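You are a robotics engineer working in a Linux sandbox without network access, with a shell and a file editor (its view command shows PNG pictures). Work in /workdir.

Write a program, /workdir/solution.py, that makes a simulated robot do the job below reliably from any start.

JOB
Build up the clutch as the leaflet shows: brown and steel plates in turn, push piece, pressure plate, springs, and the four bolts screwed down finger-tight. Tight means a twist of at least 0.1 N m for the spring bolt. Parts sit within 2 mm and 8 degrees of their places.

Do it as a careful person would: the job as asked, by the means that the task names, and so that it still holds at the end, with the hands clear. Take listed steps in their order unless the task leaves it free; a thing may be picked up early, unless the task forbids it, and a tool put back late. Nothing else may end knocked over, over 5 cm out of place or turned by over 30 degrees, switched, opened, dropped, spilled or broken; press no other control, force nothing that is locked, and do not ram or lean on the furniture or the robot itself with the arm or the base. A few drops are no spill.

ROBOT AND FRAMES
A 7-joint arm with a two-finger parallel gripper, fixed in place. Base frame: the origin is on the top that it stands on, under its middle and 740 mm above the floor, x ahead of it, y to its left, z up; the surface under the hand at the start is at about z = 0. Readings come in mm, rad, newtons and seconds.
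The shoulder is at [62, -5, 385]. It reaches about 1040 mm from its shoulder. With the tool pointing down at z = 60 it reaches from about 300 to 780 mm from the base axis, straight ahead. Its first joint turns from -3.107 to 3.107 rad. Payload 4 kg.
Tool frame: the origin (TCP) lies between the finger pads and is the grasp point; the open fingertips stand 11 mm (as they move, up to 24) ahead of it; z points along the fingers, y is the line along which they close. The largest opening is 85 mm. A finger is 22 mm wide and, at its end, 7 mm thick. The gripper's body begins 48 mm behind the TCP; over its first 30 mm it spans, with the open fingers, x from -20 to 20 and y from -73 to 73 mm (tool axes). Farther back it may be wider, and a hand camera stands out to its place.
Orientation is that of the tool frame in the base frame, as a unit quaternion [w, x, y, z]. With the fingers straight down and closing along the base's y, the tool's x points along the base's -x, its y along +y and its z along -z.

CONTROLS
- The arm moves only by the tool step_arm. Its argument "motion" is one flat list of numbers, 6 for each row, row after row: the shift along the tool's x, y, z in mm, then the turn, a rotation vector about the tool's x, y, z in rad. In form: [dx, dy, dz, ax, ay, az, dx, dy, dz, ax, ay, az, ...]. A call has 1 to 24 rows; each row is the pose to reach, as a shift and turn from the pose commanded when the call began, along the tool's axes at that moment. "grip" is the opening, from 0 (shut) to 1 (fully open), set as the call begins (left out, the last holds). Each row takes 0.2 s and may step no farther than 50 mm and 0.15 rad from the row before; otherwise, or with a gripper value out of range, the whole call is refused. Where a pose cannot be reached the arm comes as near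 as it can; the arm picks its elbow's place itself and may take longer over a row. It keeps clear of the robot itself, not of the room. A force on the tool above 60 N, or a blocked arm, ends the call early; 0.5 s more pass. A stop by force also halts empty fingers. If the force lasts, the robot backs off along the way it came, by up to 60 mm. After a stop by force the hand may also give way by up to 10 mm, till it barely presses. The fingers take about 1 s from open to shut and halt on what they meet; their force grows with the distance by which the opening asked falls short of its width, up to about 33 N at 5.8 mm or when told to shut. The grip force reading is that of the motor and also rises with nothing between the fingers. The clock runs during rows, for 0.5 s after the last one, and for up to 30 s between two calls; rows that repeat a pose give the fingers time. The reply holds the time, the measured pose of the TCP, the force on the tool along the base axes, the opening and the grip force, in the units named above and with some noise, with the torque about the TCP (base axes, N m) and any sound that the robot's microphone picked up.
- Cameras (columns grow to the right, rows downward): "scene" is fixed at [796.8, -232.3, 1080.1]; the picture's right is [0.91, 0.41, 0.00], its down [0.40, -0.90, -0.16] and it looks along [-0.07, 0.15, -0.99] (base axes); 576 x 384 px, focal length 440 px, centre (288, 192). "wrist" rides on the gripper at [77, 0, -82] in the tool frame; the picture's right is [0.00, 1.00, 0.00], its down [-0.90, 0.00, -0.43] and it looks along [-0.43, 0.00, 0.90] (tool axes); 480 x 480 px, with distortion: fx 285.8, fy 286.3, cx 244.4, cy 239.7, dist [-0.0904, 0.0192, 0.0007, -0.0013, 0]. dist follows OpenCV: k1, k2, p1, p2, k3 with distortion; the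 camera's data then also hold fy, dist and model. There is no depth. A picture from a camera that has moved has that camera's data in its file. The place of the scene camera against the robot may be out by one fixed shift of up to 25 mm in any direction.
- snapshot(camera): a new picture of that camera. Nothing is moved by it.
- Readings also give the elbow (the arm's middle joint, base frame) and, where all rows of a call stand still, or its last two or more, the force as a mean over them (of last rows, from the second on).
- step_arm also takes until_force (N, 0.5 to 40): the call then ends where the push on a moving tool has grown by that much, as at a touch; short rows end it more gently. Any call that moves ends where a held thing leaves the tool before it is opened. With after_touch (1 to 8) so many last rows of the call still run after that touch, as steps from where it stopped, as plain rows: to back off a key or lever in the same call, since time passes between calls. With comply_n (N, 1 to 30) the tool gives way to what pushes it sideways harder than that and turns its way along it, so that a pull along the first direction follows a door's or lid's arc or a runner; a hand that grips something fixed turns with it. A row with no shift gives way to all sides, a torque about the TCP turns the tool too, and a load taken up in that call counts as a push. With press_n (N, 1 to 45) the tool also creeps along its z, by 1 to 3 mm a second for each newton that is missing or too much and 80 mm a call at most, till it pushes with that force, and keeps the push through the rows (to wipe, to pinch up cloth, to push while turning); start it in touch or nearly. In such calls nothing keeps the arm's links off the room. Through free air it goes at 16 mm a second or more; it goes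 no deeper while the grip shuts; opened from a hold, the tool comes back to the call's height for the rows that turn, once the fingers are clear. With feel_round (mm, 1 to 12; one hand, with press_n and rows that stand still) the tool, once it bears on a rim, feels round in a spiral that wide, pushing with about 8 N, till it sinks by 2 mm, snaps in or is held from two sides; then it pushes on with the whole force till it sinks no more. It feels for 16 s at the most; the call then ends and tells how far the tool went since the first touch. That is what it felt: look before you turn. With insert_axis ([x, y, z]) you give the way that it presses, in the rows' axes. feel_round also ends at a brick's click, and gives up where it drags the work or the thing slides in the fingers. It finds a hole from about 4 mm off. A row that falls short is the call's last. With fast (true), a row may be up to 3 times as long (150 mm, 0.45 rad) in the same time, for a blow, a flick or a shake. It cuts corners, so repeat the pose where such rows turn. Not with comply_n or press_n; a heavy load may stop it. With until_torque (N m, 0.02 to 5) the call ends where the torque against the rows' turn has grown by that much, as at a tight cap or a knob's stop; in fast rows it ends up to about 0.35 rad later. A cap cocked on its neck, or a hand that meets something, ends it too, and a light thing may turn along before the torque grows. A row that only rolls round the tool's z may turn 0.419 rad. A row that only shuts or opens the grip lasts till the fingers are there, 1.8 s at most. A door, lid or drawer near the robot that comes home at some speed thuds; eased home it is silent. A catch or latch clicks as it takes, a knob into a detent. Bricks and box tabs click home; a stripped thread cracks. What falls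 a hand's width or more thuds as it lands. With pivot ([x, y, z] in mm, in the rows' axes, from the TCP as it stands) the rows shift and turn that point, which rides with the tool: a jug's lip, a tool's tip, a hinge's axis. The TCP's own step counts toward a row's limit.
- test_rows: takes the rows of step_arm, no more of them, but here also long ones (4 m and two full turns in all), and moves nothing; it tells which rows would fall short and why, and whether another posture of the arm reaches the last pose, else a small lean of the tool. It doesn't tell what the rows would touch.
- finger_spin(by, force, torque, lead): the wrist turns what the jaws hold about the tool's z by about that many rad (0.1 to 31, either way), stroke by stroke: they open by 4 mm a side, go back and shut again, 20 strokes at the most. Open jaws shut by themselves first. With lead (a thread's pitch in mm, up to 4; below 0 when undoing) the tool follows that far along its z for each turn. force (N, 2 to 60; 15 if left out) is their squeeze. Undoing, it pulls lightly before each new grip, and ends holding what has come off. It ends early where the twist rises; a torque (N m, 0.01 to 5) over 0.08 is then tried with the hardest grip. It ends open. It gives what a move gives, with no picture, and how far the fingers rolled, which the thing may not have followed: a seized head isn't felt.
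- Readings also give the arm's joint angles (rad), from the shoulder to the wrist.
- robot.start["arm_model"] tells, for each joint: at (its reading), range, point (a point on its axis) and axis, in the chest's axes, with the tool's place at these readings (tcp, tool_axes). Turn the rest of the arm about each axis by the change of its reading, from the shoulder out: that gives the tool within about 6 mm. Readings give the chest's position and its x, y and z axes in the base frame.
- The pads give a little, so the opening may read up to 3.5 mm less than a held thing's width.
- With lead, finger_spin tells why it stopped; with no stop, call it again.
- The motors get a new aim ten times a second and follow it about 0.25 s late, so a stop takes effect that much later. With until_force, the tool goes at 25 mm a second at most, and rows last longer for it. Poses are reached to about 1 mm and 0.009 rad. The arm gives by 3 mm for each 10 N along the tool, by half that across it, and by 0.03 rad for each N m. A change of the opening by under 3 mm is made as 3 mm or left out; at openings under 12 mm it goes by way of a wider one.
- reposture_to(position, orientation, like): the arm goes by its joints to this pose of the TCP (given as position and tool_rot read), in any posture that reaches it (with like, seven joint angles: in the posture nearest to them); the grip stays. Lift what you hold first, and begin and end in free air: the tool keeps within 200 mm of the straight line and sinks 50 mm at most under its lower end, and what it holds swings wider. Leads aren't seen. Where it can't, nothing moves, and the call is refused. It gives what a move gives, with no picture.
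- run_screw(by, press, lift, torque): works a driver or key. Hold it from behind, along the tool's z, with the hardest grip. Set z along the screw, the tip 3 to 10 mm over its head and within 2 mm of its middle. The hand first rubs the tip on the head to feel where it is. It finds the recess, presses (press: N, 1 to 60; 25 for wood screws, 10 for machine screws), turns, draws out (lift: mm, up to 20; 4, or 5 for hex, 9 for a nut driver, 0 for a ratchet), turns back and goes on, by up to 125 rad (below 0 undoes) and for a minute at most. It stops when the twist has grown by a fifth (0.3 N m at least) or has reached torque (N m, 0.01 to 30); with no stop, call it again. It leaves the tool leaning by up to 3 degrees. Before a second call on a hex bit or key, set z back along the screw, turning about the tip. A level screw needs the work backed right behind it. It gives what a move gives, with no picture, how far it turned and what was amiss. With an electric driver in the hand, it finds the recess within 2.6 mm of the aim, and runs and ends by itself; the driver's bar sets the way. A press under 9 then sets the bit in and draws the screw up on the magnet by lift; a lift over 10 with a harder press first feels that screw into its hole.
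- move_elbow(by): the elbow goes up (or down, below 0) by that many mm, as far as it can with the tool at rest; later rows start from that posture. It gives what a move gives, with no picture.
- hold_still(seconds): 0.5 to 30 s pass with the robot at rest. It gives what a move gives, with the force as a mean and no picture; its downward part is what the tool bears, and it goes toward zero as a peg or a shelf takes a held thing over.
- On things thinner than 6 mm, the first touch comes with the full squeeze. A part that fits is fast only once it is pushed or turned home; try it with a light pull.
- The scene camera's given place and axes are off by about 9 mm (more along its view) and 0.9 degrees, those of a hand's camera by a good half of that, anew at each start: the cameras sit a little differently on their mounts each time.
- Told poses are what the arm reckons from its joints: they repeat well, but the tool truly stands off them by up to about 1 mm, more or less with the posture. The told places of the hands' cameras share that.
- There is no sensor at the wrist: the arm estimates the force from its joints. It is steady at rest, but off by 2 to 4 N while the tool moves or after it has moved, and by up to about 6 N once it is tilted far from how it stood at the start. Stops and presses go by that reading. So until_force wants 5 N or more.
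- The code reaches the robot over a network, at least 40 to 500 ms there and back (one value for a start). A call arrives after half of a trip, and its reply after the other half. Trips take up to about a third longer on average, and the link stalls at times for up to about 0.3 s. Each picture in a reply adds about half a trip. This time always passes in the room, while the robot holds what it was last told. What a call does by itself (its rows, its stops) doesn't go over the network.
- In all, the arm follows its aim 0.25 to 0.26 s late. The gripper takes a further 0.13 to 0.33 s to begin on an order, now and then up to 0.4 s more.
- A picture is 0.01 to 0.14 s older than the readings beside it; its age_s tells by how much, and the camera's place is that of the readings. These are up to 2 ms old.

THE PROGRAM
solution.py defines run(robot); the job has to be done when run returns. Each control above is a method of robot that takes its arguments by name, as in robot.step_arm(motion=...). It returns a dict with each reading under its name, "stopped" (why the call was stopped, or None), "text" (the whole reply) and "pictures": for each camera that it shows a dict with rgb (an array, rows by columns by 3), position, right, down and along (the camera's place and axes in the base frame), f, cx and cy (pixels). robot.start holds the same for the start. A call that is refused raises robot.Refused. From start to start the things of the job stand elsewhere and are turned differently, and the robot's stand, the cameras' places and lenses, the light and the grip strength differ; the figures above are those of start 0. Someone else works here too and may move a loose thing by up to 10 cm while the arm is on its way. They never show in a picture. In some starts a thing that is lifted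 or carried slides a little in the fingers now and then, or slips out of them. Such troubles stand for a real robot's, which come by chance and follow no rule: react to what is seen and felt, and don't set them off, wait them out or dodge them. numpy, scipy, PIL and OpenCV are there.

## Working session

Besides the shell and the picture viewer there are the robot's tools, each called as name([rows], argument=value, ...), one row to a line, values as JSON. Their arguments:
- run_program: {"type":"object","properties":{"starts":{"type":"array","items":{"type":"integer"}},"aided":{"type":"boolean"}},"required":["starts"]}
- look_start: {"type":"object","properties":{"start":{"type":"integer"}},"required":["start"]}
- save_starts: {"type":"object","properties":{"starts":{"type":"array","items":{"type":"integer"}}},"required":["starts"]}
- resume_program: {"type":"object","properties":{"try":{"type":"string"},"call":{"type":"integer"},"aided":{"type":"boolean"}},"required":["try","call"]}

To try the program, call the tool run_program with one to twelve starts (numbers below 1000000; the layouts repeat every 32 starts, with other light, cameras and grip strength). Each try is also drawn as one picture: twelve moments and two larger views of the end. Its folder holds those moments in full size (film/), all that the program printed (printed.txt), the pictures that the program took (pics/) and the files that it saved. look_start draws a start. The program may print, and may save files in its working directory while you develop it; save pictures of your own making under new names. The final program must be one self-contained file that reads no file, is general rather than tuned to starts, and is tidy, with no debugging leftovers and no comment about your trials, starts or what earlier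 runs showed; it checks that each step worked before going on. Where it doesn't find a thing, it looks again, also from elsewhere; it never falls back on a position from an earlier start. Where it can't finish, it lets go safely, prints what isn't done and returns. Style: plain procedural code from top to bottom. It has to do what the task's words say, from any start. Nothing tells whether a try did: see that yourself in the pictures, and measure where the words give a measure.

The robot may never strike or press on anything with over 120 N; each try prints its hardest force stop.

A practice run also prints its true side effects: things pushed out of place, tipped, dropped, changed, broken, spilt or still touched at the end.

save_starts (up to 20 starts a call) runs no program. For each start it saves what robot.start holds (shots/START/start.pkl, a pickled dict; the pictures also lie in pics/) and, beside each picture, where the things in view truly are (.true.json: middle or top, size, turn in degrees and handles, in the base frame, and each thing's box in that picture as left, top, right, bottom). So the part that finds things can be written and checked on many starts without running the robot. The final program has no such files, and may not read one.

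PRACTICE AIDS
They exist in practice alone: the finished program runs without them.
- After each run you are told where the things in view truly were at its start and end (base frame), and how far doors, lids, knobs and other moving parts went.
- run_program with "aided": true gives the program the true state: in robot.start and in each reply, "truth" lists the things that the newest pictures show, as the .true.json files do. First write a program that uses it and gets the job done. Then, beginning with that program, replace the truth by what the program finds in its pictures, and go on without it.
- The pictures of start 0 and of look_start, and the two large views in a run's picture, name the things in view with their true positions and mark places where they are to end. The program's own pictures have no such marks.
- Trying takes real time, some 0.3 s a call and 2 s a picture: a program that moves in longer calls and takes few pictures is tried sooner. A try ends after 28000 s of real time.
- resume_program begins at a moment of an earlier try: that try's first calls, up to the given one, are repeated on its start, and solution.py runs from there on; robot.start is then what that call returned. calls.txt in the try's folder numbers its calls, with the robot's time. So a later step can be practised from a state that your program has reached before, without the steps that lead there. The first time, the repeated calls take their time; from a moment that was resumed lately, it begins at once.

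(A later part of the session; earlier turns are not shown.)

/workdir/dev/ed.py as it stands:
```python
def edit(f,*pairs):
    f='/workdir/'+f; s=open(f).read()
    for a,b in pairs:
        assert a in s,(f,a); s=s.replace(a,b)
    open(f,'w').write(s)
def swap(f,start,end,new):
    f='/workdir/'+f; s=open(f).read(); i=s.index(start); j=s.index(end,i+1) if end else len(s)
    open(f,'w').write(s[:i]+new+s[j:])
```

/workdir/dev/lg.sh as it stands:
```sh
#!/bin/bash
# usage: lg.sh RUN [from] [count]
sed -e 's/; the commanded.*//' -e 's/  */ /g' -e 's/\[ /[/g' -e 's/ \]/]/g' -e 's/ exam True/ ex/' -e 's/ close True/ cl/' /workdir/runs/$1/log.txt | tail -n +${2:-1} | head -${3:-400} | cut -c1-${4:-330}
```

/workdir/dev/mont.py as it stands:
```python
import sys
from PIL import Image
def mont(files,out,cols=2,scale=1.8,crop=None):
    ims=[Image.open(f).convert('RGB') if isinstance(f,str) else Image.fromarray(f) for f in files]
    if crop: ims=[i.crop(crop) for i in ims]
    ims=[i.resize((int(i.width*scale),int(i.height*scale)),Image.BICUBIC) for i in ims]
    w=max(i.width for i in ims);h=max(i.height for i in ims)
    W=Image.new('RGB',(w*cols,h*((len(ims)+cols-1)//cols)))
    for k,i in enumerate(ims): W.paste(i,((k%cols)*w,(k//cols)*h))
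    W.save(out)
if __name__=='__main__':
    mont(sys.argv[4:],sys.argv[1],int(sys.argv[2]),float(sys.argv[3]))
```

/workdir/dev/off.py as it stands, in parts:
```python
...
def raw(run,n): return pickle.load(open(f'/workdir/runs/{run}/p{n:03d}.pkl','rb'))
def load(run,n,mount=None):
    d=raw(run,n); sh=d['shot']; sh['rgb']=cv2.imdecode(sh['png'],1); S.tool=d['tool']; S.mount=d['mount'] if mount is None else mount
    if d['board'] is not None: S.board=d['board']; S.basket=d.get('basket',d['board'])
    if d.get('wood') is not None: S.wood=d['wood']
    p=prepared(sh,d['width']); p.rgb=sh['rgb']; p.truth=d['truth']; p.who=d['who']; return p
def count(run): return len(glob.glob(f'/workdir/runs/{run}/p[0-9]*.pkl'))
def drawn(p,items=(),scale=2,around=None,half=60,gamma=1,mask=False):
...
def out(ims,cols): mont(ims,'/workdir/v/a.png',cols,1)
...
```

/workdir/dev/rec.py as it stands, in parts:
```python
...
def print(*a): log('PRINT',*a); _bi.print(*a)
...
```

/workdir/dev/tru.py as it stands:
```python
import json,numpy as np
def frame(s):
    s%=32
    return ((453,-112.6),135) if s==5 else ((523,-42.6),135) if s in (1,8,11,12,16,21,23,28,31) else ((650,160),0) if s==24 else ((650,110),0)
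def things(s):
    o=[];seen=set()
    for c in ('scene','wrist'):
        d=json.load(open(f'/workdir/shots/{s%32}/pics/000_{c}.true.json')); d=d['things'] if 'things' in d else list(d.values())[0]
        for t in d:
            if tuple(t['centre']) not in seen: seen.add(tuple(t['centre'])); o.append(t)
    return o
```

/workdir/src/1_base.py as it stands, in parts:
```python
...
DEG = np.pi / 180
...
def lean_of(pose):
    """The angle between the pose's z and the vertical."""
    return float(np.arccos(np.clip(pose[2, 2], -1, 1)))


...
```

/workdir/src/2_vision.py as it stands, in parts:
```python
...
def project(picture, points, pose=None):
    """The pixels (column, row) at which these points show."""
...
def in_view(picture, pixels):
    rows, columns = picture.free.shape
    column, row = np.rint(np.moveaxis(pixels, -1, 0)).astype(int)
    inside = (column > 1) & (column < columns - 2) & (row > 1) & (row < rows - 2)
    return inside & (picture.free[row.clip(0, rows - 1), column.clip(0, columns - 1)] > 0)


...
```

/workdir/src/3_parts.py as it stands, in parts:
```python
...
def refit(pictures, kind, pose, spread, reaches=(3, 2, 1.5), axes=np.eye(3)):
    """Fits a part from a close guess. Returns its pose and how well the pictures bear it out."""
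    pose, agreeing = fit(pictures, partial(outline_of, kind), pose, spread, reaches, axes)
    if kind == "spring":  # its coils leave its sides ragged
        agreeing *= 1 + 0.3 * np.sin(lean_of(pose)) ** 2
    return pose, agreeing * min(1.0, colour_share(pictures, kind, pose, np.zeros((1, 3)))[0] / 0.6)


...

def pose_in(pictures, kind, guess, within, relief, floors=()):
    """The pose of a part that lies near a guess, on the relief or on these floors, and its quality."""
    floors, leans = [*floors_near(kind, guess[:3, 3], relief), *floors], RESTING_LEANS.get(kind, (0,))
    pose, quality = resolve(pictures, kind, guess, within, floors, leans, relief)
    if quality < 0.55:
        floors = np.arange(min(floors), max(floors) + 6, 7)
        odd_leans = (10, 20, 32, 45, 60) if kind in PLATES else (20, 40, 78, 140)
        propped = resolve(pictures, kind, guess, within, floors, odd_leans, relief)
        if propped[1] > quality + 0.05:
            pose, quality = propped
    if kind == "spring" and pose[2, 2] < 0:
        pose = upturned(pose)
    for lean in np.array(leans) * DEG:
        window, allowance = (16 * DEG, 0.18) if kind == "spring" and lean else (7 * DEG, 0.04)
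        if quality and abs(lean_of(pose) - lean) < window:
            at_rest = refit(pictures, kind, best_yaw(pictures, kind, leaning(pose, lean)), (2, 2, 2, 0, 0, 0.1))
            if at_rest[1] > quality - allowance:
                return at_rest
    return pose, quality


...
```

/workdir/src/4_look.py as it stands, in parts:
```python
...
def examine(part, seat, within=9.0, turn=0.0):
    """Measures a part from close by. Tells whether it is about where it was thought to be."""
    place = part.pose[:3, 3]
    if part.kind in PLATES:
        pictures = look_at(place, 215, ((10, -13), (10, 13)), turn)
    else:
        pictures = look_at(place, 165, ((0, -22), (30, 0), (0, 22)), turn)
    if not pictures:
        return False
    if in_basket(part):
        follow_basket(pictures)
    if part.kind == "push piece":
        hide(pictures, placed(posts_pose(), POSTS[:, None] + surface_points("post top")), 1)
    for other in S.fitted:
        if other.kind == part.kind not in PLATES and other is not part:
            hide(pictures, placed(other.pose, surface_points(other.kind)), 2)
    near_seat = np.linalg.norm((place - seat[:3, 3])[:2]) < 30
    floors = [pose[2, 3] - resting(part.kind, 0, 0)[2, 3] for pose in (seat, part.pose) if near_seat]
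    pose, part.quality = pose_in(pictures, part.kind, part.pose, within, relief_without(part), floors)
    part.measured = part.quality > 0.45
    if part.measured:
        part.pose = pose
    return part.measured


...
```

```bash
cd /workdir; dev/lg.sh 024_start2028 | awk '/DONE 7/{f=1} /DONE 8/{f=0} f' | cut -c1-150; echo; dev/lg.sh 024_start2028 | awk '/DONE 13/{f=1} f' | cut -c1-150; echo; dev/lg.sh 024_start2040 | awk '/DONE 8/{f=1} /DONE 10/{f=0} f' | cut -c1-170;  echo; dev/lg.sh 024_start2019 | awk '/DONE 12/{f=1} /DONE 13/{f=0} f' | cut -c1-170
```

```text
[260 456s p69] DONE 7 friction plate
[267 464s p72] ex push p [42.7 -100.8 27.7] L1 y0 q0.74 |err [0.6 0.3 -0.2] L0 y-0
[267 464s p72] plan direct 0.4+0.9 w11.8/19.8 tilt 1->0 to [0. 0. 67.] L0
[281 485s p73] close False w 20.0 push p [42.7 -100.8 27.7] L1 y0 q0.78 |err [0.6 0.3 -0.2] L0 y-0
[291 496s p76] exam False push p [42.7 -100.8 27.7] L1 y0 q0.00 |err [39.6 -52.7 8.8] L101 y-0
[310 523s p85] SURVEY pr(180,7,22) sp(28,-175,18 L81) sp(-76,-152,25) sp(74,-152,26) sp(-25,-152,26) pu(110,-111,22 L101 q0.53) bo(27,-245,15) bo(-16,
[316 554s p88] ex push p [109.7 -110.5 21.3] L101 y0 q0.70 |err [0.4 -0.5 -0.5] L101 y-0
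[316 554s p88] plan rest 5.9+5.8 w11.8/19.8 tilt 0->0 to [-100. -68. 21.7] L101
[326 587s p89] cl w 11.5 push p [110. -110.6 21.3] L101 y0 q0.64 |err [0.3 -0.2 -0.5] L101 y-0
[329 591s p89] FORCED DROP push piece [110. -111. 50.]
[329 591s p89] CARRY FAILED push p [110.2 -110.6 50.4] L101 y-0 q0.64 |err [0.2 -0.1 28.5] L101 y-0
[350 621s p98] SURVEY pr(180,7,22) sp(28,-175,18 L81) sp(-75,-152,26) sp(-26,-152,25) sp(74,-152,26) pu(60,-108,20 L101) bo(27,-245,15) bo(-16,-241,15
[356 656s p101] ex push p [60.4 -107.4 21.7] L99 y-0 q0.69 |err [0. 0.3 -0.] L101 y-0
[358 662s p102] plan rest 6.0+3.9 w17.7/25.7 tilt 42->57 to [-100. -68. 27.] L0
[367 684s p103] cl w 17.6 push p [60.1 -107.3 21.7] L99 y-0 q0.71 |err [0.2 0. -0.] L101 y-0
[386 714s p106] ex push p [-100.6 -67.9 27.7] L0 y-0 q0.73 |err [-0.1 -0.1 -0.2] L0 y-0
[389 720s p107] plan direct 0.3+0.9 w11.8/19.8 tilt 0->0 to [0. 0. 67.] L0
[403 738s p108] cl w 12.1 push p [-100.5 -68.7 27.7] L0 y0 q0.79 |err [0.4 0.5 -0.2] L0 y-0
[419 764s p111] ex push p [0.3 -0.6 64.7] L0 y-0 q0.64 |err [-0.1 0.4 -0.2] L0 y-0

[593 1010s p146] DONE 13 spring
[600 1019s p149] ex bolt [-15.2 -240.7 15.1] L0 y-29 q0.70 |err [0.4 0.6 -0.3] L0 y-0
[600 1019s p149] plan direct 0.1+0.1 w13/21 tilt 0->0 to [18. 18. 106.3] L0
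[608 1034s p150] cl w 14.4 bolt [-15.4 -240.8 15.1] L0 y-28 q0.72 |err [0.6 0.5 -0.3] L0 y-0
[614 1047s p150] lower True 0.9
[618 1222s p150] SCREWED True False [18.09 18.31 99.95]
[629 1248s p150] SCREWED True True [18. 18. 99.85]
[629 1248s p150] DONE 14 bolt
[638 1259s p153] ex bolt [27.4 -244.8 15.5] L2 y27 q0.68 |err [-0. -0.5 0.1] L0 y-0
[640 1263s p154] plan direct 0.1+0.1 w13/21 tilt 2->0 to [-18. -18. 106.3] L0
[650 1279s p155] cl w 14.4 bolt [27.3 -245. 15.5] L2 y27 q0.77 |err [0.2 -0.4 0.1] L0 y-0
[653 1283s p155] FORCED DROP bolt [28. -245. 45.]
[653 1283s p155] CARRY FAILED bolt [27.8 -244.6 45.2] L2 y27 q0.77 |err [-0.4 -0.3 29.8] L0 y-0
[672 1307s p163] SURVEY bo(28,-245,15) bo(-63,-239,15) bo(-112,166,17 L115 q0.60)
[678 1326s p166] ex bolt [28.1 -245. 15.3] L0 y-21 q0.65 |err [0.6 0.2 -0.1] L0 y-1
[681 1332s p167] plan direct 0.1+0.1 w13/21 tilt 0->0 to [-18. -18. 106.3] L0
[692 1348s p168] cl w 14.8 bolt [27.7 -244.8 15.3] L0 y-21 q0.79 |err [0.8 -0.2 -0.1] L0 y-1
[700 1362s p168] lower True 0.8
[704 1541s p168] SCREWED True False [-18.21 -17.65 101.7]
[716 1588s p168] SCREWED True True [-18. -18. 101.9]
[716 1588s p168] DONE 15 bolt
[725 1600s p171] ex bolt [-62.7 -238.9 15.1] L0 y15 q0.63 |err [0.8 -0.2 -0.3] L0 y2
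[728 1605s p172] plan direct 0.2+0.2 w13/21 tilt 0->0 to [-18. 18. 106.3] L0
[739 1622s p173] cl w 14.8 bolt [-62.8 -238.8 15.1] L0 y15 q0.78 |err [0.8 -0.3 -0.3] L0 y2
[744 1634s p173] lower True 0.8
[748 1812s p173] SCREWED True True [-17.78 18.16 101.31]
[748 1812s p173] DONE 16 bolt
[757 1825s p176] exam False bolt [-112.2 166.3 17.4] L115 y30 q0.38 |err [-37.5 -169.4 -79.1] L0 y-28
[773 1853s p184] SURVEY bo(68,-242,10 L115 q0.55)
[779 1868s p187] ex bolt [68.3 -241.6 10.9] L115 y-24 q0.65 |err [95.6 218.7 -85.6] L0 y-24
[782 1873s p188] plan rest 5.1+7.3 w20.6/28.6 tilt 12->40 to [62. -106. 21.2] L63
[794 1898s p189] cl w 20.9 bolt [68.1 -241.6 10.9] L115 y-24 q0.56 |err [95.7 218.6 -85.6] L0 y-24
[810 1922s p192] ex bolt [61.9 -106.1 21.9] L63 y15 q0.61 |err [5.5 121.4 -76.3] L0 y16
[813 1930s p193] plan direct 5.6+1.2 w20.6/28.6 tilt 12->51 to [18. -18. 106.3] L0
[823 1949s p194] cl w 20.9 bolt [61.7 -106.2 21.9] L63 y15 q0.62 |err [5.7 121.4 -76.3] L0 y16
[831 1963s p194] lower True 0.9
[846 2168s p194] SCREWED True True [18. -18. 100.19]
[846 2168s p194] DONE 17 bolt
[846 2168s p194] PRINT The clutch is built up and its four bolts are finger-tight.
[847 2170s p194] cpu 211 MB 367

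[343 716s p93] DONE 8 push piece
[347 723s p95] ex pressu [179.9 7.7 22.8] L0 y-0 q0.82 |err [-0.5 0.4 0.6] L0 y0
[347 723s p95] plan direct 1.5+2.4 w25.5/33.5 tilt 20->20 to [0. 0. 85.8] L0
[361 745s p96] cl w 25.3 pressu [179.9 7.7 22.7] L0 y-0 q0.82 |err [-0.6 0.5 0.5] L0 y-0
[363 747s p97] held pressu [179.2 8.4 44.9] L0 y0 q0.78 |err [-0.2 0.2 0.7] L0 y1 moved [-0.2 -0.5 0.] [-0.1 0.3 0.5]
[365 752s p98] held pressu [-0.1 0.3 108.5] L0 y-1 q0.62 |err [-0.6 0.7 0.3] L0 y0 moved [0.1 0.3 0.] [0.4 0.2 -0.6]
[378 775s p100] ex pressu [0.1 0.5 67.3] L0 y1 q0.70 |err [-0.3 0.9 1.1] L0 y0
[378 775s p100] DONE 9 pressure plate
[384 786s p103] exam False spring [25.1 -151.9 27.8] L0 y-0 q0.24 |err [-41. -15.5 2.3] L0 y0
[404 822s p113] SURVEY sp(59,-95,25 L6) sp(66,-136,26 q0.60) sp(-75,-152,27 q0.60) sp(-23,-153,23 L90 q0.59) bo(77,-243,16) bo(4,-249,16) bo(-125,-234,15) bo(-20,-204,30)
[411 858s p116] ex spring [-25.3 -152. 25.6] L0 y-0 q0.74 |err [-0.4 0.4 0.1] L0 y0
[411 858s p116] plan direct 0.1+0.2 w19.5/27.5 tilt 0->0 to [18. 18. 89.8] L0
[425 881s p117] cl w 19.5 spring [-25.3 -152.3 25.5] L0 y-0 q0.79 |err [-0.4 -0. 0.1] L0 y-0
[440 908s p120] ex spring [18.2 18.2 87.4] L0 y0 q0.63 |err [-0.3 0.6 -0.] L0 y0

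[570 944s p140] DONE 12 spring
[577 954s p143] ex spring [106.1 -146.6 21.] L90 y-0 q0.62 |err [-0.1 0. -0.7] L90 y0
[577 954s p143] plan NONE
[577 954s p143] DRAG (array([-18., -8., 0.]), 0)
[582 981s p143] short 6.6
[595 998s p146] ex spring [106.7 -147.6 21.1] L90 y-0 q0.56 |err [0.6 -1. -0.5] L90 y-0
[595 998s p146] plan NONE
[595 998s p146] DRAG (array([-20., -0., 0.]), 0)
[600 1023s p146] short 6.0
[614 1041s p149] ex spring [105.4 -146.5 21.8] L84 y0 q0.77 |err [0.3 -0.8 0.1] L90 y-0
[614 1041s p149] plan NONE
[614 1041s p149] DRAG (array([-37., 15., 0.]), 0)
[619 1065s p149] short 5.3
[630 1083s p152] exam False spring [79.6 -135.8 21.8] L84 y0 q0.17 |err [45.4 -6.1 0.1] L90 y-0
[650 1113s p162] SURVEY sp(33,-129,21 L90) bo(-97,-246,14) bo(46,-248,15) bo(-172,-237,15) bo(20,-205,30)
[657 1135s p165] ex spring [33.1 -129.5 21.4] L90 y-0 q0.74 |err [-1.1 0.2 -0.2] L90 y0
[657 1135s p165] plan direct 6.8+2.0 w19.5/24.0 tilt 36->54 to [18. -18. 88.2] L0
[668 1156s p166] cl w 18.0 spring [33.2 -129.5 21.4] L90 y-0 q1.08 |err [-0.9 0.3 -0.2] L90 y0
[683 1183s p169] ex spring [17.4 -18.2 87.] L0 y0 q0.71 |err [0.4 -0.4 0.4] L180 y-0
```

```bash
cd /workdir; sed -n '580,584p;598,602p;617,621p' runs/024_start2019/rec.txt | cut -c1-330 | sed 's/q \[.*\] \[/[/'; echo; sed -n '268,282p' runs/024_start2028/rec.txt | cut -c1-300| sed 's/q \[.*\] \[/[/'
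```

```text
580 973.3 step_arm set_grip<travel<drag_clear<advance {'grip': 0.0} [750.8 -37.9  84.1] w 0.0 F [0.7, 2.2, -1.0] []
581 979.0 step_arm move<move<feel_to<g {'until_force': 7.0} [751.2 -37.5  53.9] w 0.0 F [-1.1, 2.0, -1.3] ['stopped in row 24: the force on the tool changed by as much as was asked; the commanded pose now lies on the r']
582 980.8 step_arm move<move<feel_to<g {'until_force': 7.0} [751.4 -37.6  53.9] w 0.0 F [-0.6, 2.3, -1.2] ['stopped in row 5: the force on the tool changed by as much as was asked; the commanded pose now lies on the ro']
583 983.0 step_arm move<move<drag_clear<advance {'until_force': 18} [733.5 -45.2  55.3] w 0.0 F [-0.2, 2.8, 3.2] []
584 984.1 step_arm move<move<drag_clear<advance {'until_force': 18} [735.3 -44.9  55. ] w 0.0 F [-0.1, 3.8, 8.4] []
598 1015.8 step_arm set_grip<travel<drag_clear<advance {'grip': 0.0} [752.8 -41.7  84.4] w 0.0 F [0.6, 0.7, -2.1] []
599 1021.6 step_arm move<move<feel_to<g {'until_force': 7.0} [752.9 -41.8  53.8] w 0.0 F [-1.6, 0.0, -2.3] ['stopped in row 24: the force on the tool changed by as much as was asked; the commanded pose now lies on the r']
600 1023.3 step_arm move<move<feel_to<g {'until_force': 7.0} [753.1 -41.9  53.7] w 0.0 F [-1.6, 0.2, -1.9] ['stopped in row 5: the force on the tool changed by as much as was asked; the commanded pose now lies on the ro']
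601 1025.6 step_arm move<move<drag_clear<advance {'until_force': 18} [734.  -42.2  55. ] w 0.0 F [1.0, -0.2, 4.8] []
602 1026.7 step_arm move<move<drag_clear<advance {'until_force': 18} [734.5 -42.6  54.8] w 0.0 F [0.3, -0.8, 7.9] []
617 1057.8 step_arm set_grip<travel<drag_clear<advance {'grip': 0.0} [755.6 -36.8  85.8] w 0.0 F [-0.3, 1.1, -0.3] []
618 1063.6 step_arm move<move<feel_to<g {'until_force': 7.0} [756.1 -36.4  53.9] w 0.0 F [-1.7, 2.0, 0.2] ['stopped in row 24: the force on the tool changed by as much as was asked; the commanded pose now lies on the r']
619 1065.3 step_arm move<move<feel_to<g {'until_force': 7.0} [756.1 -36.7  53.9] w 0.0 F [-1.8, 1.6, 0.3] ['stopped in row 4: the force on the tool changed by as much as was asked; the commanded pose now lies on the ro']
620 1069.0 step_arm move<move<drag_clear<advance {'until_force': 18} [718.6 -21.9  51.8] w 0.0 F [-0.4, 0.9, -2.3] []
621 1070.7 step_arm move<move<drag_clear<advance {} [718.  -22.   90.7] w 0.0 F [-0.2, -0.9, -1.9] []

268 467.4 step_arm move<move<travel<close_on {} [466.3  63.3 149.4] w 84.8 F [2.5, 1.1, -1.1] []
269 469.1 reposture_to reposture<travel<close_on<g {} [563.9  60.4 109.7] w 84.8 F [-0.6, 0.9, -1.5] []
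270 471.7 step_arm set_grip<travel<close_on<g {'grip': 0.23294117647058823} [564.4  60.4 110.1] w 19.6 F [0.0, 1.2, -1.9] []
271 pic 72 take_picture<close_on<g<advance
272 473.3 step_arm move<move<grasp<close_on {} [565.2  60.6  77.7] w 19.6 F [1.8, 0.8, -1.1] []
273 474.2 step_arm move<move<settle_at<grasp {} [565.1  60.7  78.1] w 19.6 F [1.9, 0.8, -1.1] []
274 475.3 step_arm move<move<settle_at<grasp {} [564.9  60.7  76.6] w 19.6 F [2.3, 0.2, -1.2] []
275 476.2 step_arm move<move<settle_at<grasp {} [565.   60.7  76.8] w 19.6 F [2.2, 0.3, -1.3] []
276 477.0 step_arm move<move<settle_at<grasp {} [565.2  59.7  78.3] w 19.6 F [2.4, 0.0, -1.6] []
277 479.3 step_arm move<move<feel_to<g {'until_force': 7.0} [564.9  59.9  63.4] w 19.6 F [1.3, -0.6, -1.1] []
278 480.2 step_arm move<move<settle_at<grasp {} [564.8  59.9  63.5] w 19.6 F [1.3, -0.6, -1.1] []
279 481.9 step_arm set_grip<grasp<close_on<g {'grip': 0.0} [564.9  59.9  63.5] w 0.0 F [1.6, -0.7, -1.4] []
280 483.6 step_arm set_grip<grasp<close_on<g {'grip': 0.23058823529411768} [564.9  59.9  63.5] w 20.0 F [1.8, -0.6, -1.5] []
281 485.1 step_arm move<move<grasp<close_on {} [564.   60.9  94.1] w 20.0 F [1.7, 0.6, 0.6] []
282 486.1 step_arm move<move<travel<look_at {} [564.3  60.8  97.2] w 20.0 F [2.2, 0.2, 0.2] []
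```

```bash
cd /workdir; export OMP_NUM_THREADS=1; cat > /tmp/a.py <<'EOF'
exec(open('/workdir/dev/off.py').read())
ims=[]
for run,ns in (('024_start2028',(70,72,73,74)),('024_start2019',(141,144,147,150))):
    for n in ns:
        p=load(run,n); ims.append(drawn(p,scale=1))
out(ims,4)
EOF
python3 /tmp/a.py
```

```text
(no output)
```

View /workdir/v/a.png

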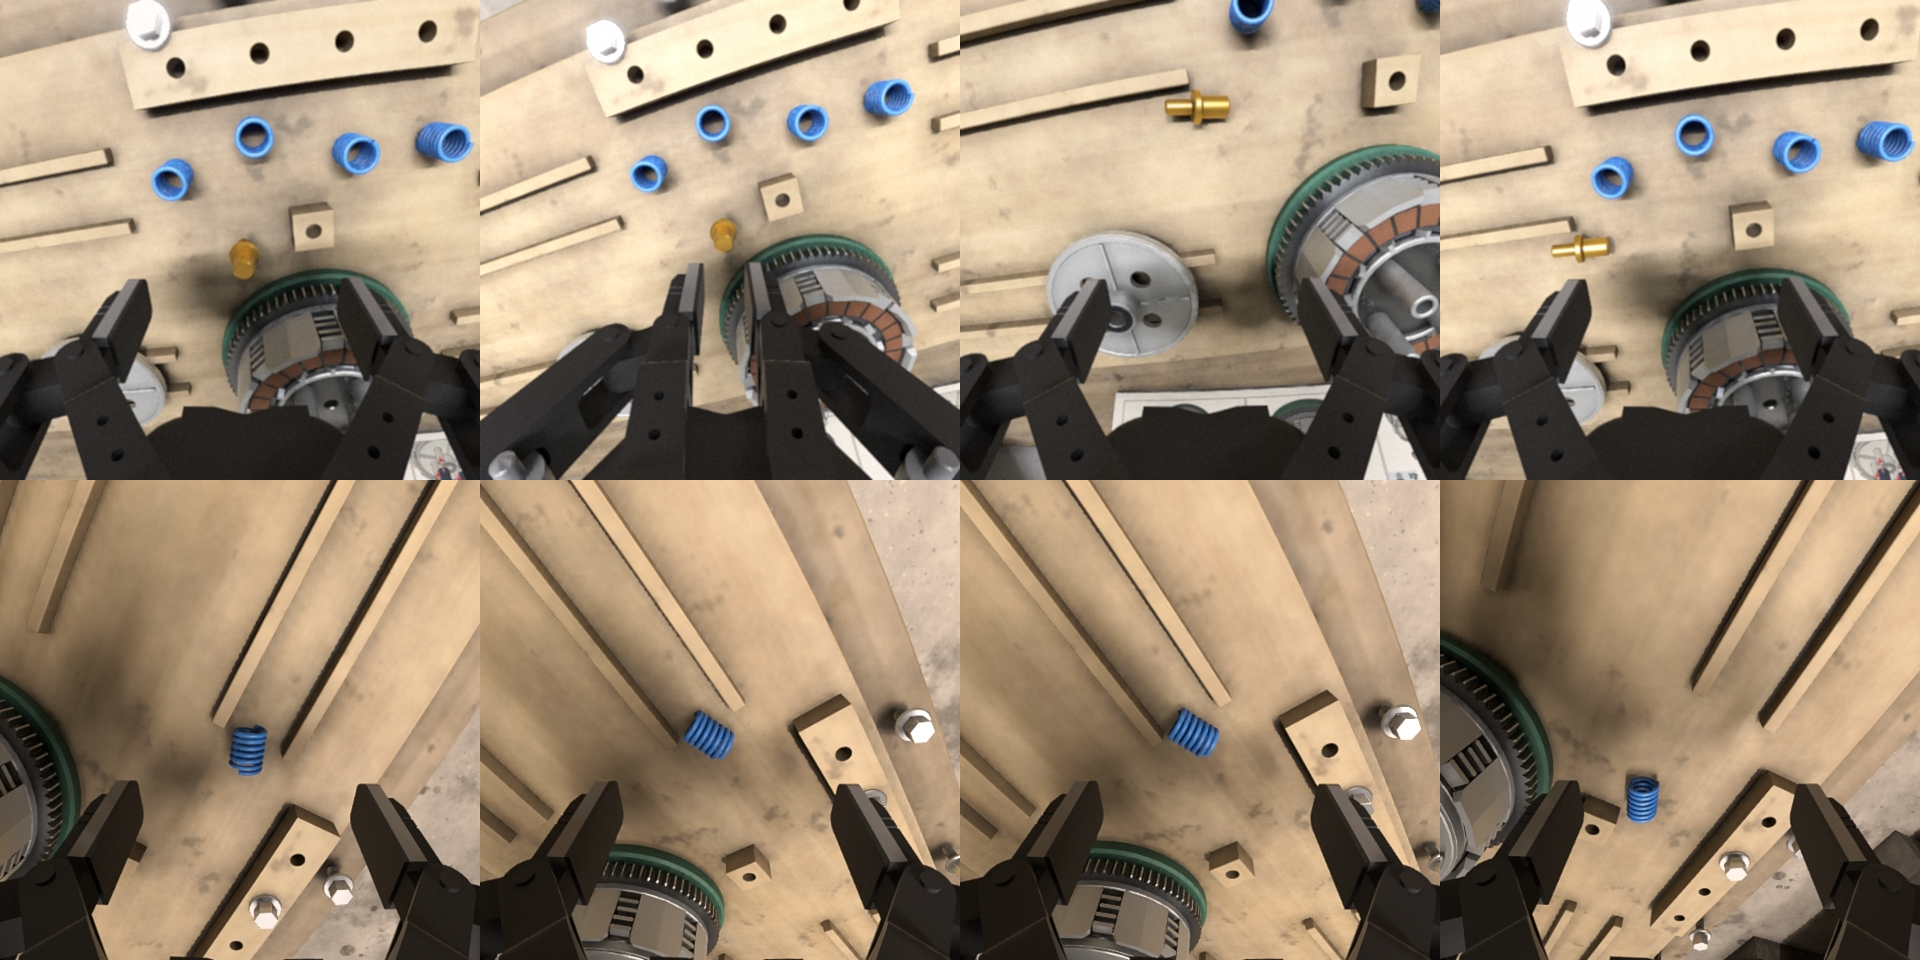

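```bash
cd /workdir; cat > /tmp/e.py <<'EOF'
exec(open('/workdir/dev/ed.py').read())
edit('src/3_parts.py',('''    if kind == "spring":  # its coils leave its sides ragged
        agreeing *= 1 + 0.3 * np.sin(lean_of(pose)) ** 2
''',''),
('''        window, allowance = (16 * DEG, 0.18) if kind == "spring" and lean else (7 * DEG, 0.04)
''','''        window, allowance = (16 * DEG, 0.14) if ragged(kind, lean) else (7 * DEG, 0.04)
'''),
('def pose_in(','''def ragged(kind, lean):
    """A spring on its side shows its coils rather than clean edges."""
    return kind == "spring" and lean > 60 * DEG


def pose_in('''))
edit('src/4_look.py',('part.measured = part.quality > 0.45','part.measured = part.quality > (0.35 if ragged(part.kind, lean_of(pose)) else 0.45)'))
EOF
python3 /tmp/e.py; grep -h finger_spin runs/024_start2016/rec.txt runs/024_start2028/rec.txt | sed -e 's/screw_down.*1.25}//' -e 's/q \[[^]]*\]//' | cut -c1-330
```

```text
786 1446.2 finger_spin  [668.8 127.8 131.8] w 20.0 F [0.6, -0.3, 0.3]  ['fingers rolled: 15.533', 'strokes: 6']
787 1518.0 finger_spin  [667.8 127.4 128.3] w 20.0 F [0.0, -0.8, 0.4]  ['fingers rolled: 15.708', 'strokes: 6']
788 1557.4 finger_spin  [667.8 126.4 127.7] w 20.3 F [-0.1, -0.5, -0.3]  ['fingers rolled: 4.608', 'strokes: 4', 'stopped: it turns too hard, or the strokes slip, at about 0.14 N m']
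798 1583.6 finger_spin  [668.  127.5 128. ] w 21.1 F [0.5, 0.1, 1.0]  ['fingers rolled: 0.314', 'strokes: 2', 'stopped: the twist at the wrist rose to the torque asked for']
875 1770.5 finger_spin  [631.5  91.7 131.2] w 20.0 F [0.1, 0.1, -0.2]  ['fingers rolled: 15.184', 'strokes: 6']
876 1841.3 finger_spin  [632.1  91.8 127.9] w 20.0 F [0.2, -0.6, 0.8]  ['fingers rolled: 15.708', 'strokes: 6']
877 1881.8 finger_spin  [631.2  91.6 126.2] w 20.8 F [1.6, 0.1, -0.1]  ['fingers rolled: 5.585', 'strokes: 4', 'stopped: it turns too hard, or the strokes slip, at about 0.15 N m']
892 1917.8 finger_spin  [631.3  91.8 126.7] w 23.2 F [1.3, 0.6, -0.9]  ['fingers rolled: 0.384', 'strokes: 2', 'stopped: the twist at the wrist rose to the torque asked for']
927 2031.4 finger_spin  [632.7 128.1 129.7] w 23.7 F [1.0, 0.4, -0.2]  ['fingers rolled: 16.755', 'strokes: 6']
928 2103.1 finger_spin  [631.9 127.4 126.4] w 23.2 F [-0.2, 0.2, -0.1]  ['fingers rolled: 15.708', 'strokes: 6']
929 2141.9 finger_spin  [631.9 127.4 125.5] w 20.0 F [1.1, 0.3, -1.0]  ['fingers rolled: 5.62', 'strokes: 4', 'stopped: the twist at the wrist rose to the torque asked for']
962 2254.6 finger_spin  [667.5  92.  131. ] w 20.0 F [0.8, 0.8, -0.5]  ['fingers rolled: 15.708', 'strokes: 6']
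963 2325.1 finger_spin  [668.4  91.8 128.4] w 20.0 F [0.4, -0.1, -0.3]  ['fingers rolled: 15.708', 'strokes: 6']
964 2364.8 finger_spin  [667.7  92.3 127. ] w 20.8 F [0.7, 0.6, -0.5]  ['fingers rolled: 5.585', 'strokes: 4', 'stopped: it turns too hard, or the strokes slip, at about 0.14 N m']
976 2397.7 finger_spin  [668.1  91.5 128. ] w 22.1 F [0.5, 0.6, -0.9]  ['fingers rolled: 0.384', 'strokes: 2', 'stopped: the twist at the wrist rose to the torque asked for']
615 1110.0 finger_spin  [497.7 -42.2 131.2] w 20.0 F [1.2, -0.5, -1.7]  ['fingers rolled: 16.93', 'strokes: 6']
616 1181.2 finger_spin  [497.5 -41.8 128. ] w 20.0 F [0.8, 0.2, -0.5]  ['fingers rolled: 15.708', 'strokes: 6']
617 1220.0 finger_spin  [498.1 -42.1 126.8] w 20.3 F [2.0, 0.6, 0.7]  ['fingers rolled: 3.264', 'strokes: 4', 'stopped: it turns too hard, or the strokes slip, at about 0.15 N m']
628 1246.2 finger_spin  [498.1 -42.9 127.3] w 22.9 F [2.0, 0.6, -1.6]  ['fingers rolled: 0.384', 'strokes: 2', 'stopped: the twist at the wrist rose to the torque asked for']
701 1425.8 finger_spin  [548.7 -42.3 131.4] w 22.3 F [2.1, -0.3, 0.0]  ['fingers rolled: 16.581', 'strokes: 6']
702 1498.2 finger_spin  [548.5 -42.2 129.9] w 22.9 F [0.6, 1.2, -1.1]  ['fingers rolled: 15.533', 'strokes: 6']
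703 1539.4 finger_spin  [548.1 -42.6 128.6] w 20.0 F [0.4, -0.9, -0.9]  ['fingers rolled: 5.061', 'strokes: 4', 'stopped: it turns too hard, or the strokes slip, at about 0.14 N m']
715 1586.8 finger_spin  [549.  -42.9 129.4] w 20.9 F [1.2, 0.6, -1.8]  ['fingers rolled: 3.718', 'strokes: 4', 'stopped: the twist at the wrist rose to the torque asked for']
745 1698.5 finger_spin  [523.1 -67.6 131.9] w 22.0 F [0.7, 1.9, -1.0]  ['fingers rolled: 17.104', 'strokes: 6']
746 1770.0 finger_spin  [523.1 -67.6 129.4] w 20.0 F [1.5, -1.2, -0.2]  ['fingers rolled: 15.708', 'strokes: 6']
747 1810.6 finger_spin  [523.4 -68.1 128.4] w 20.0 F [1.3, 1.4, -0.2]  ['fingers rolled: 5.585', 'strokes: 4', 'stopped: the twist at the wrist rose to the torque asked for']
843 2044.1 finger_spin  [523.4 -17.1 131.3] w 20.0 F [-0.7, 1.1, -0.5]  ['fingers rolled: 16.057', 'strokes: 6']
844 2115.9 finger_spin  [523.2 -17.  129.2] w 20.0 F [1.2, 0.4, -1.2]  ['fingers rolled: 15.708', 'strokes: 6']
845 2166.7 finger_spin  [522.7 -16.4 127.8] w 20.0 F [-0.1, 1.4, -1.6]  ['fingers rolled: 6.964', 'strokes: 5', 'stopped: the twist at the wrist rose to the torque asked for']
```

View /workdir/runs/024_start2040/film.png

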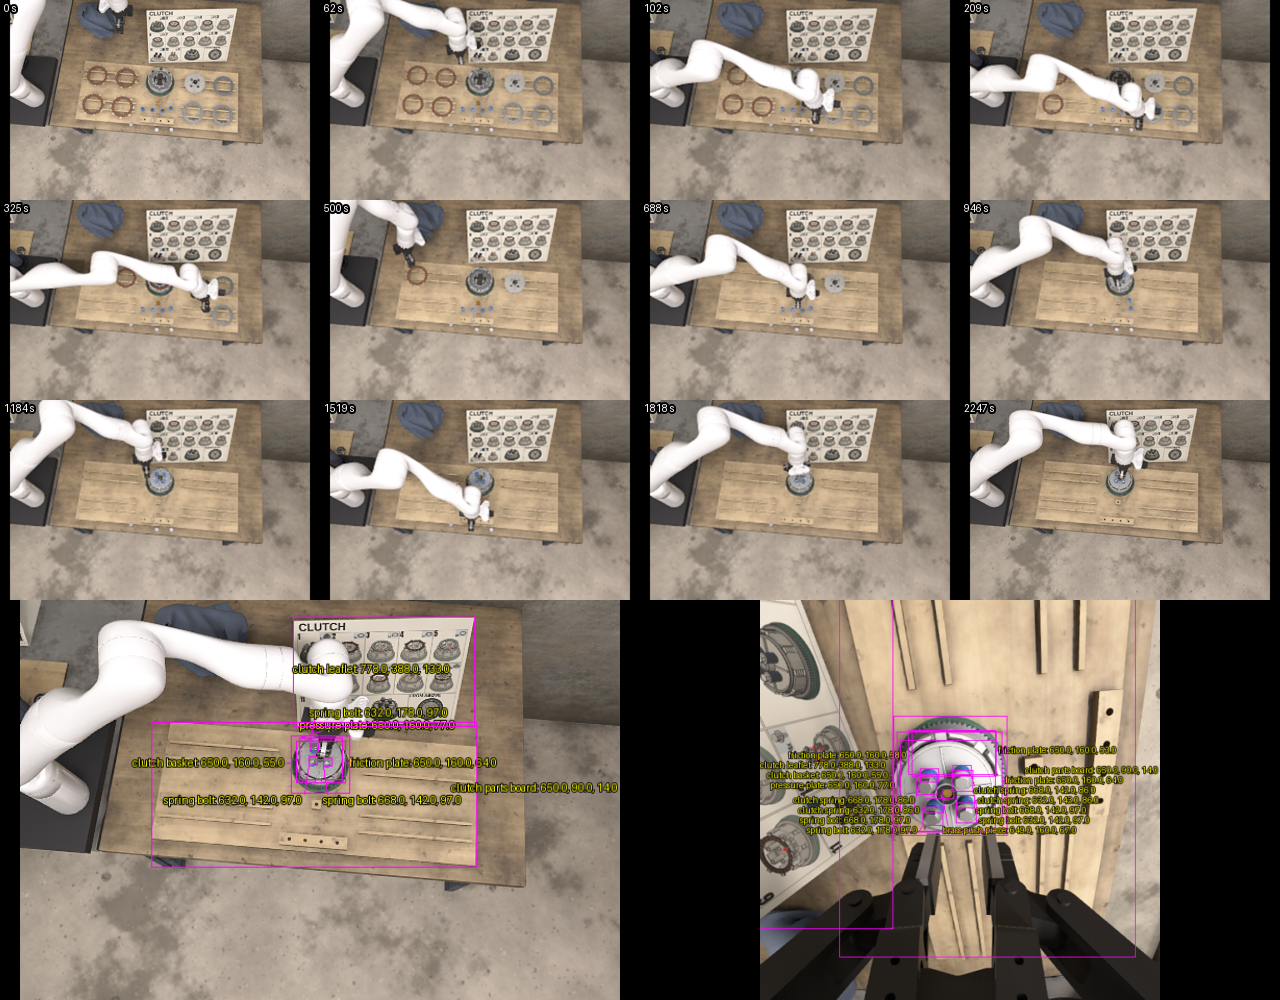

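```bash
cd /workdir; ls v pics runs/024_start2040 | grep -v '^p[0-9]*.pkl' | head -60; cat runs/024_start2040/printed.txt | head; du -sh runs
```

```text
pics:

runs/024_start2040:
calls.txt
film
film.png
log.txt
pics
printed.txt
rec.txt
solution.py

v:
a.png
b.png
c.png
m0.png
m1.png
m2.png
The clutch is built up and its four bolts are finger-tight.
6.7G	runs
```

```bash
cd /workdir; export OMP_NUM_THREADS=1; cat > /tmp/a.py <<'EOF'
exec(open('/workdir/dev/off.py').read())
# rectify the leaflet from many wrist pictures
best=[]
for run in ('024_start2016','024_start2019','023_start1038','023_start1044','022_start0'):
    for n in range(1,count(run)):
        d=raw(run,n)
        if d['width'] is None or not d['truth']: continue
        t=[t for t in d['truth'] if 'leaflet' in t['name']]
        if not t: continue
        p=load(run,n); c=np.array(t[0]['centre']); G=c+np.array([(x,y,y*1.3) for x in(-150,0,150) for y in(-50,0,50)])
        best.append((in_view(p,project(p,G)).sum()-np.linalg.norm(p.pose[:3,3]-c)/1000,run,n))
best.sort(reverse=True); print(best[:6])
ims=[drawn(load(r,n),scale=2) for _,r,n in best[:2]]
out(ims,2)
EOF
python3 /tmp/a.py; ls runs/00[0-9]* -d; ls runs/003_start0/pics | head -30
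```

```text
[]
runs/003_start0
runs/004_start0
runs/005_start0
runs/006_start0
runs/007_start0
runs/007_start3
runs/007_start4
runs/007_start6
runs/008_start0
runs/008_start10
runs/008_start13
runs/008_start14
runs/008_start6
runs/008_start7
runs/009_start3
000_scene.json
000_scene.png
000_wrist.json
000_wrist.png
002_wrist.json
002_wrist.png
003_scene.json
003_scene.png
007_wrist.json
007_wrist.png
012_wrist.json
012_wrist.png
017_wrist.json
017_wrist.png
023_wrist.json
023_wrist.png
028_wrist.json
028_wrist.png
032_wrist.json
032_wrist.png
035_wrist.json
035_wrist.png
037_wrist.json
037_wrist.png
039_wrist.json
039_wrist.png
045_wrist.json
045_wrist.png
050_wrist.json
050_wrist.pngTraceback (most recent call last):
  File "/tmp/a.py", line 14, in <module>
    out(ims,2)
    ~~~^^^^^^^
  File "<string>", line 24, in out
  File "/workdir/dev/mont.py", line 7, in mont
    w=max(i.width for i in ims);h=max(i.height for i in ims)
ValueError: max() iterable argument is empty
```

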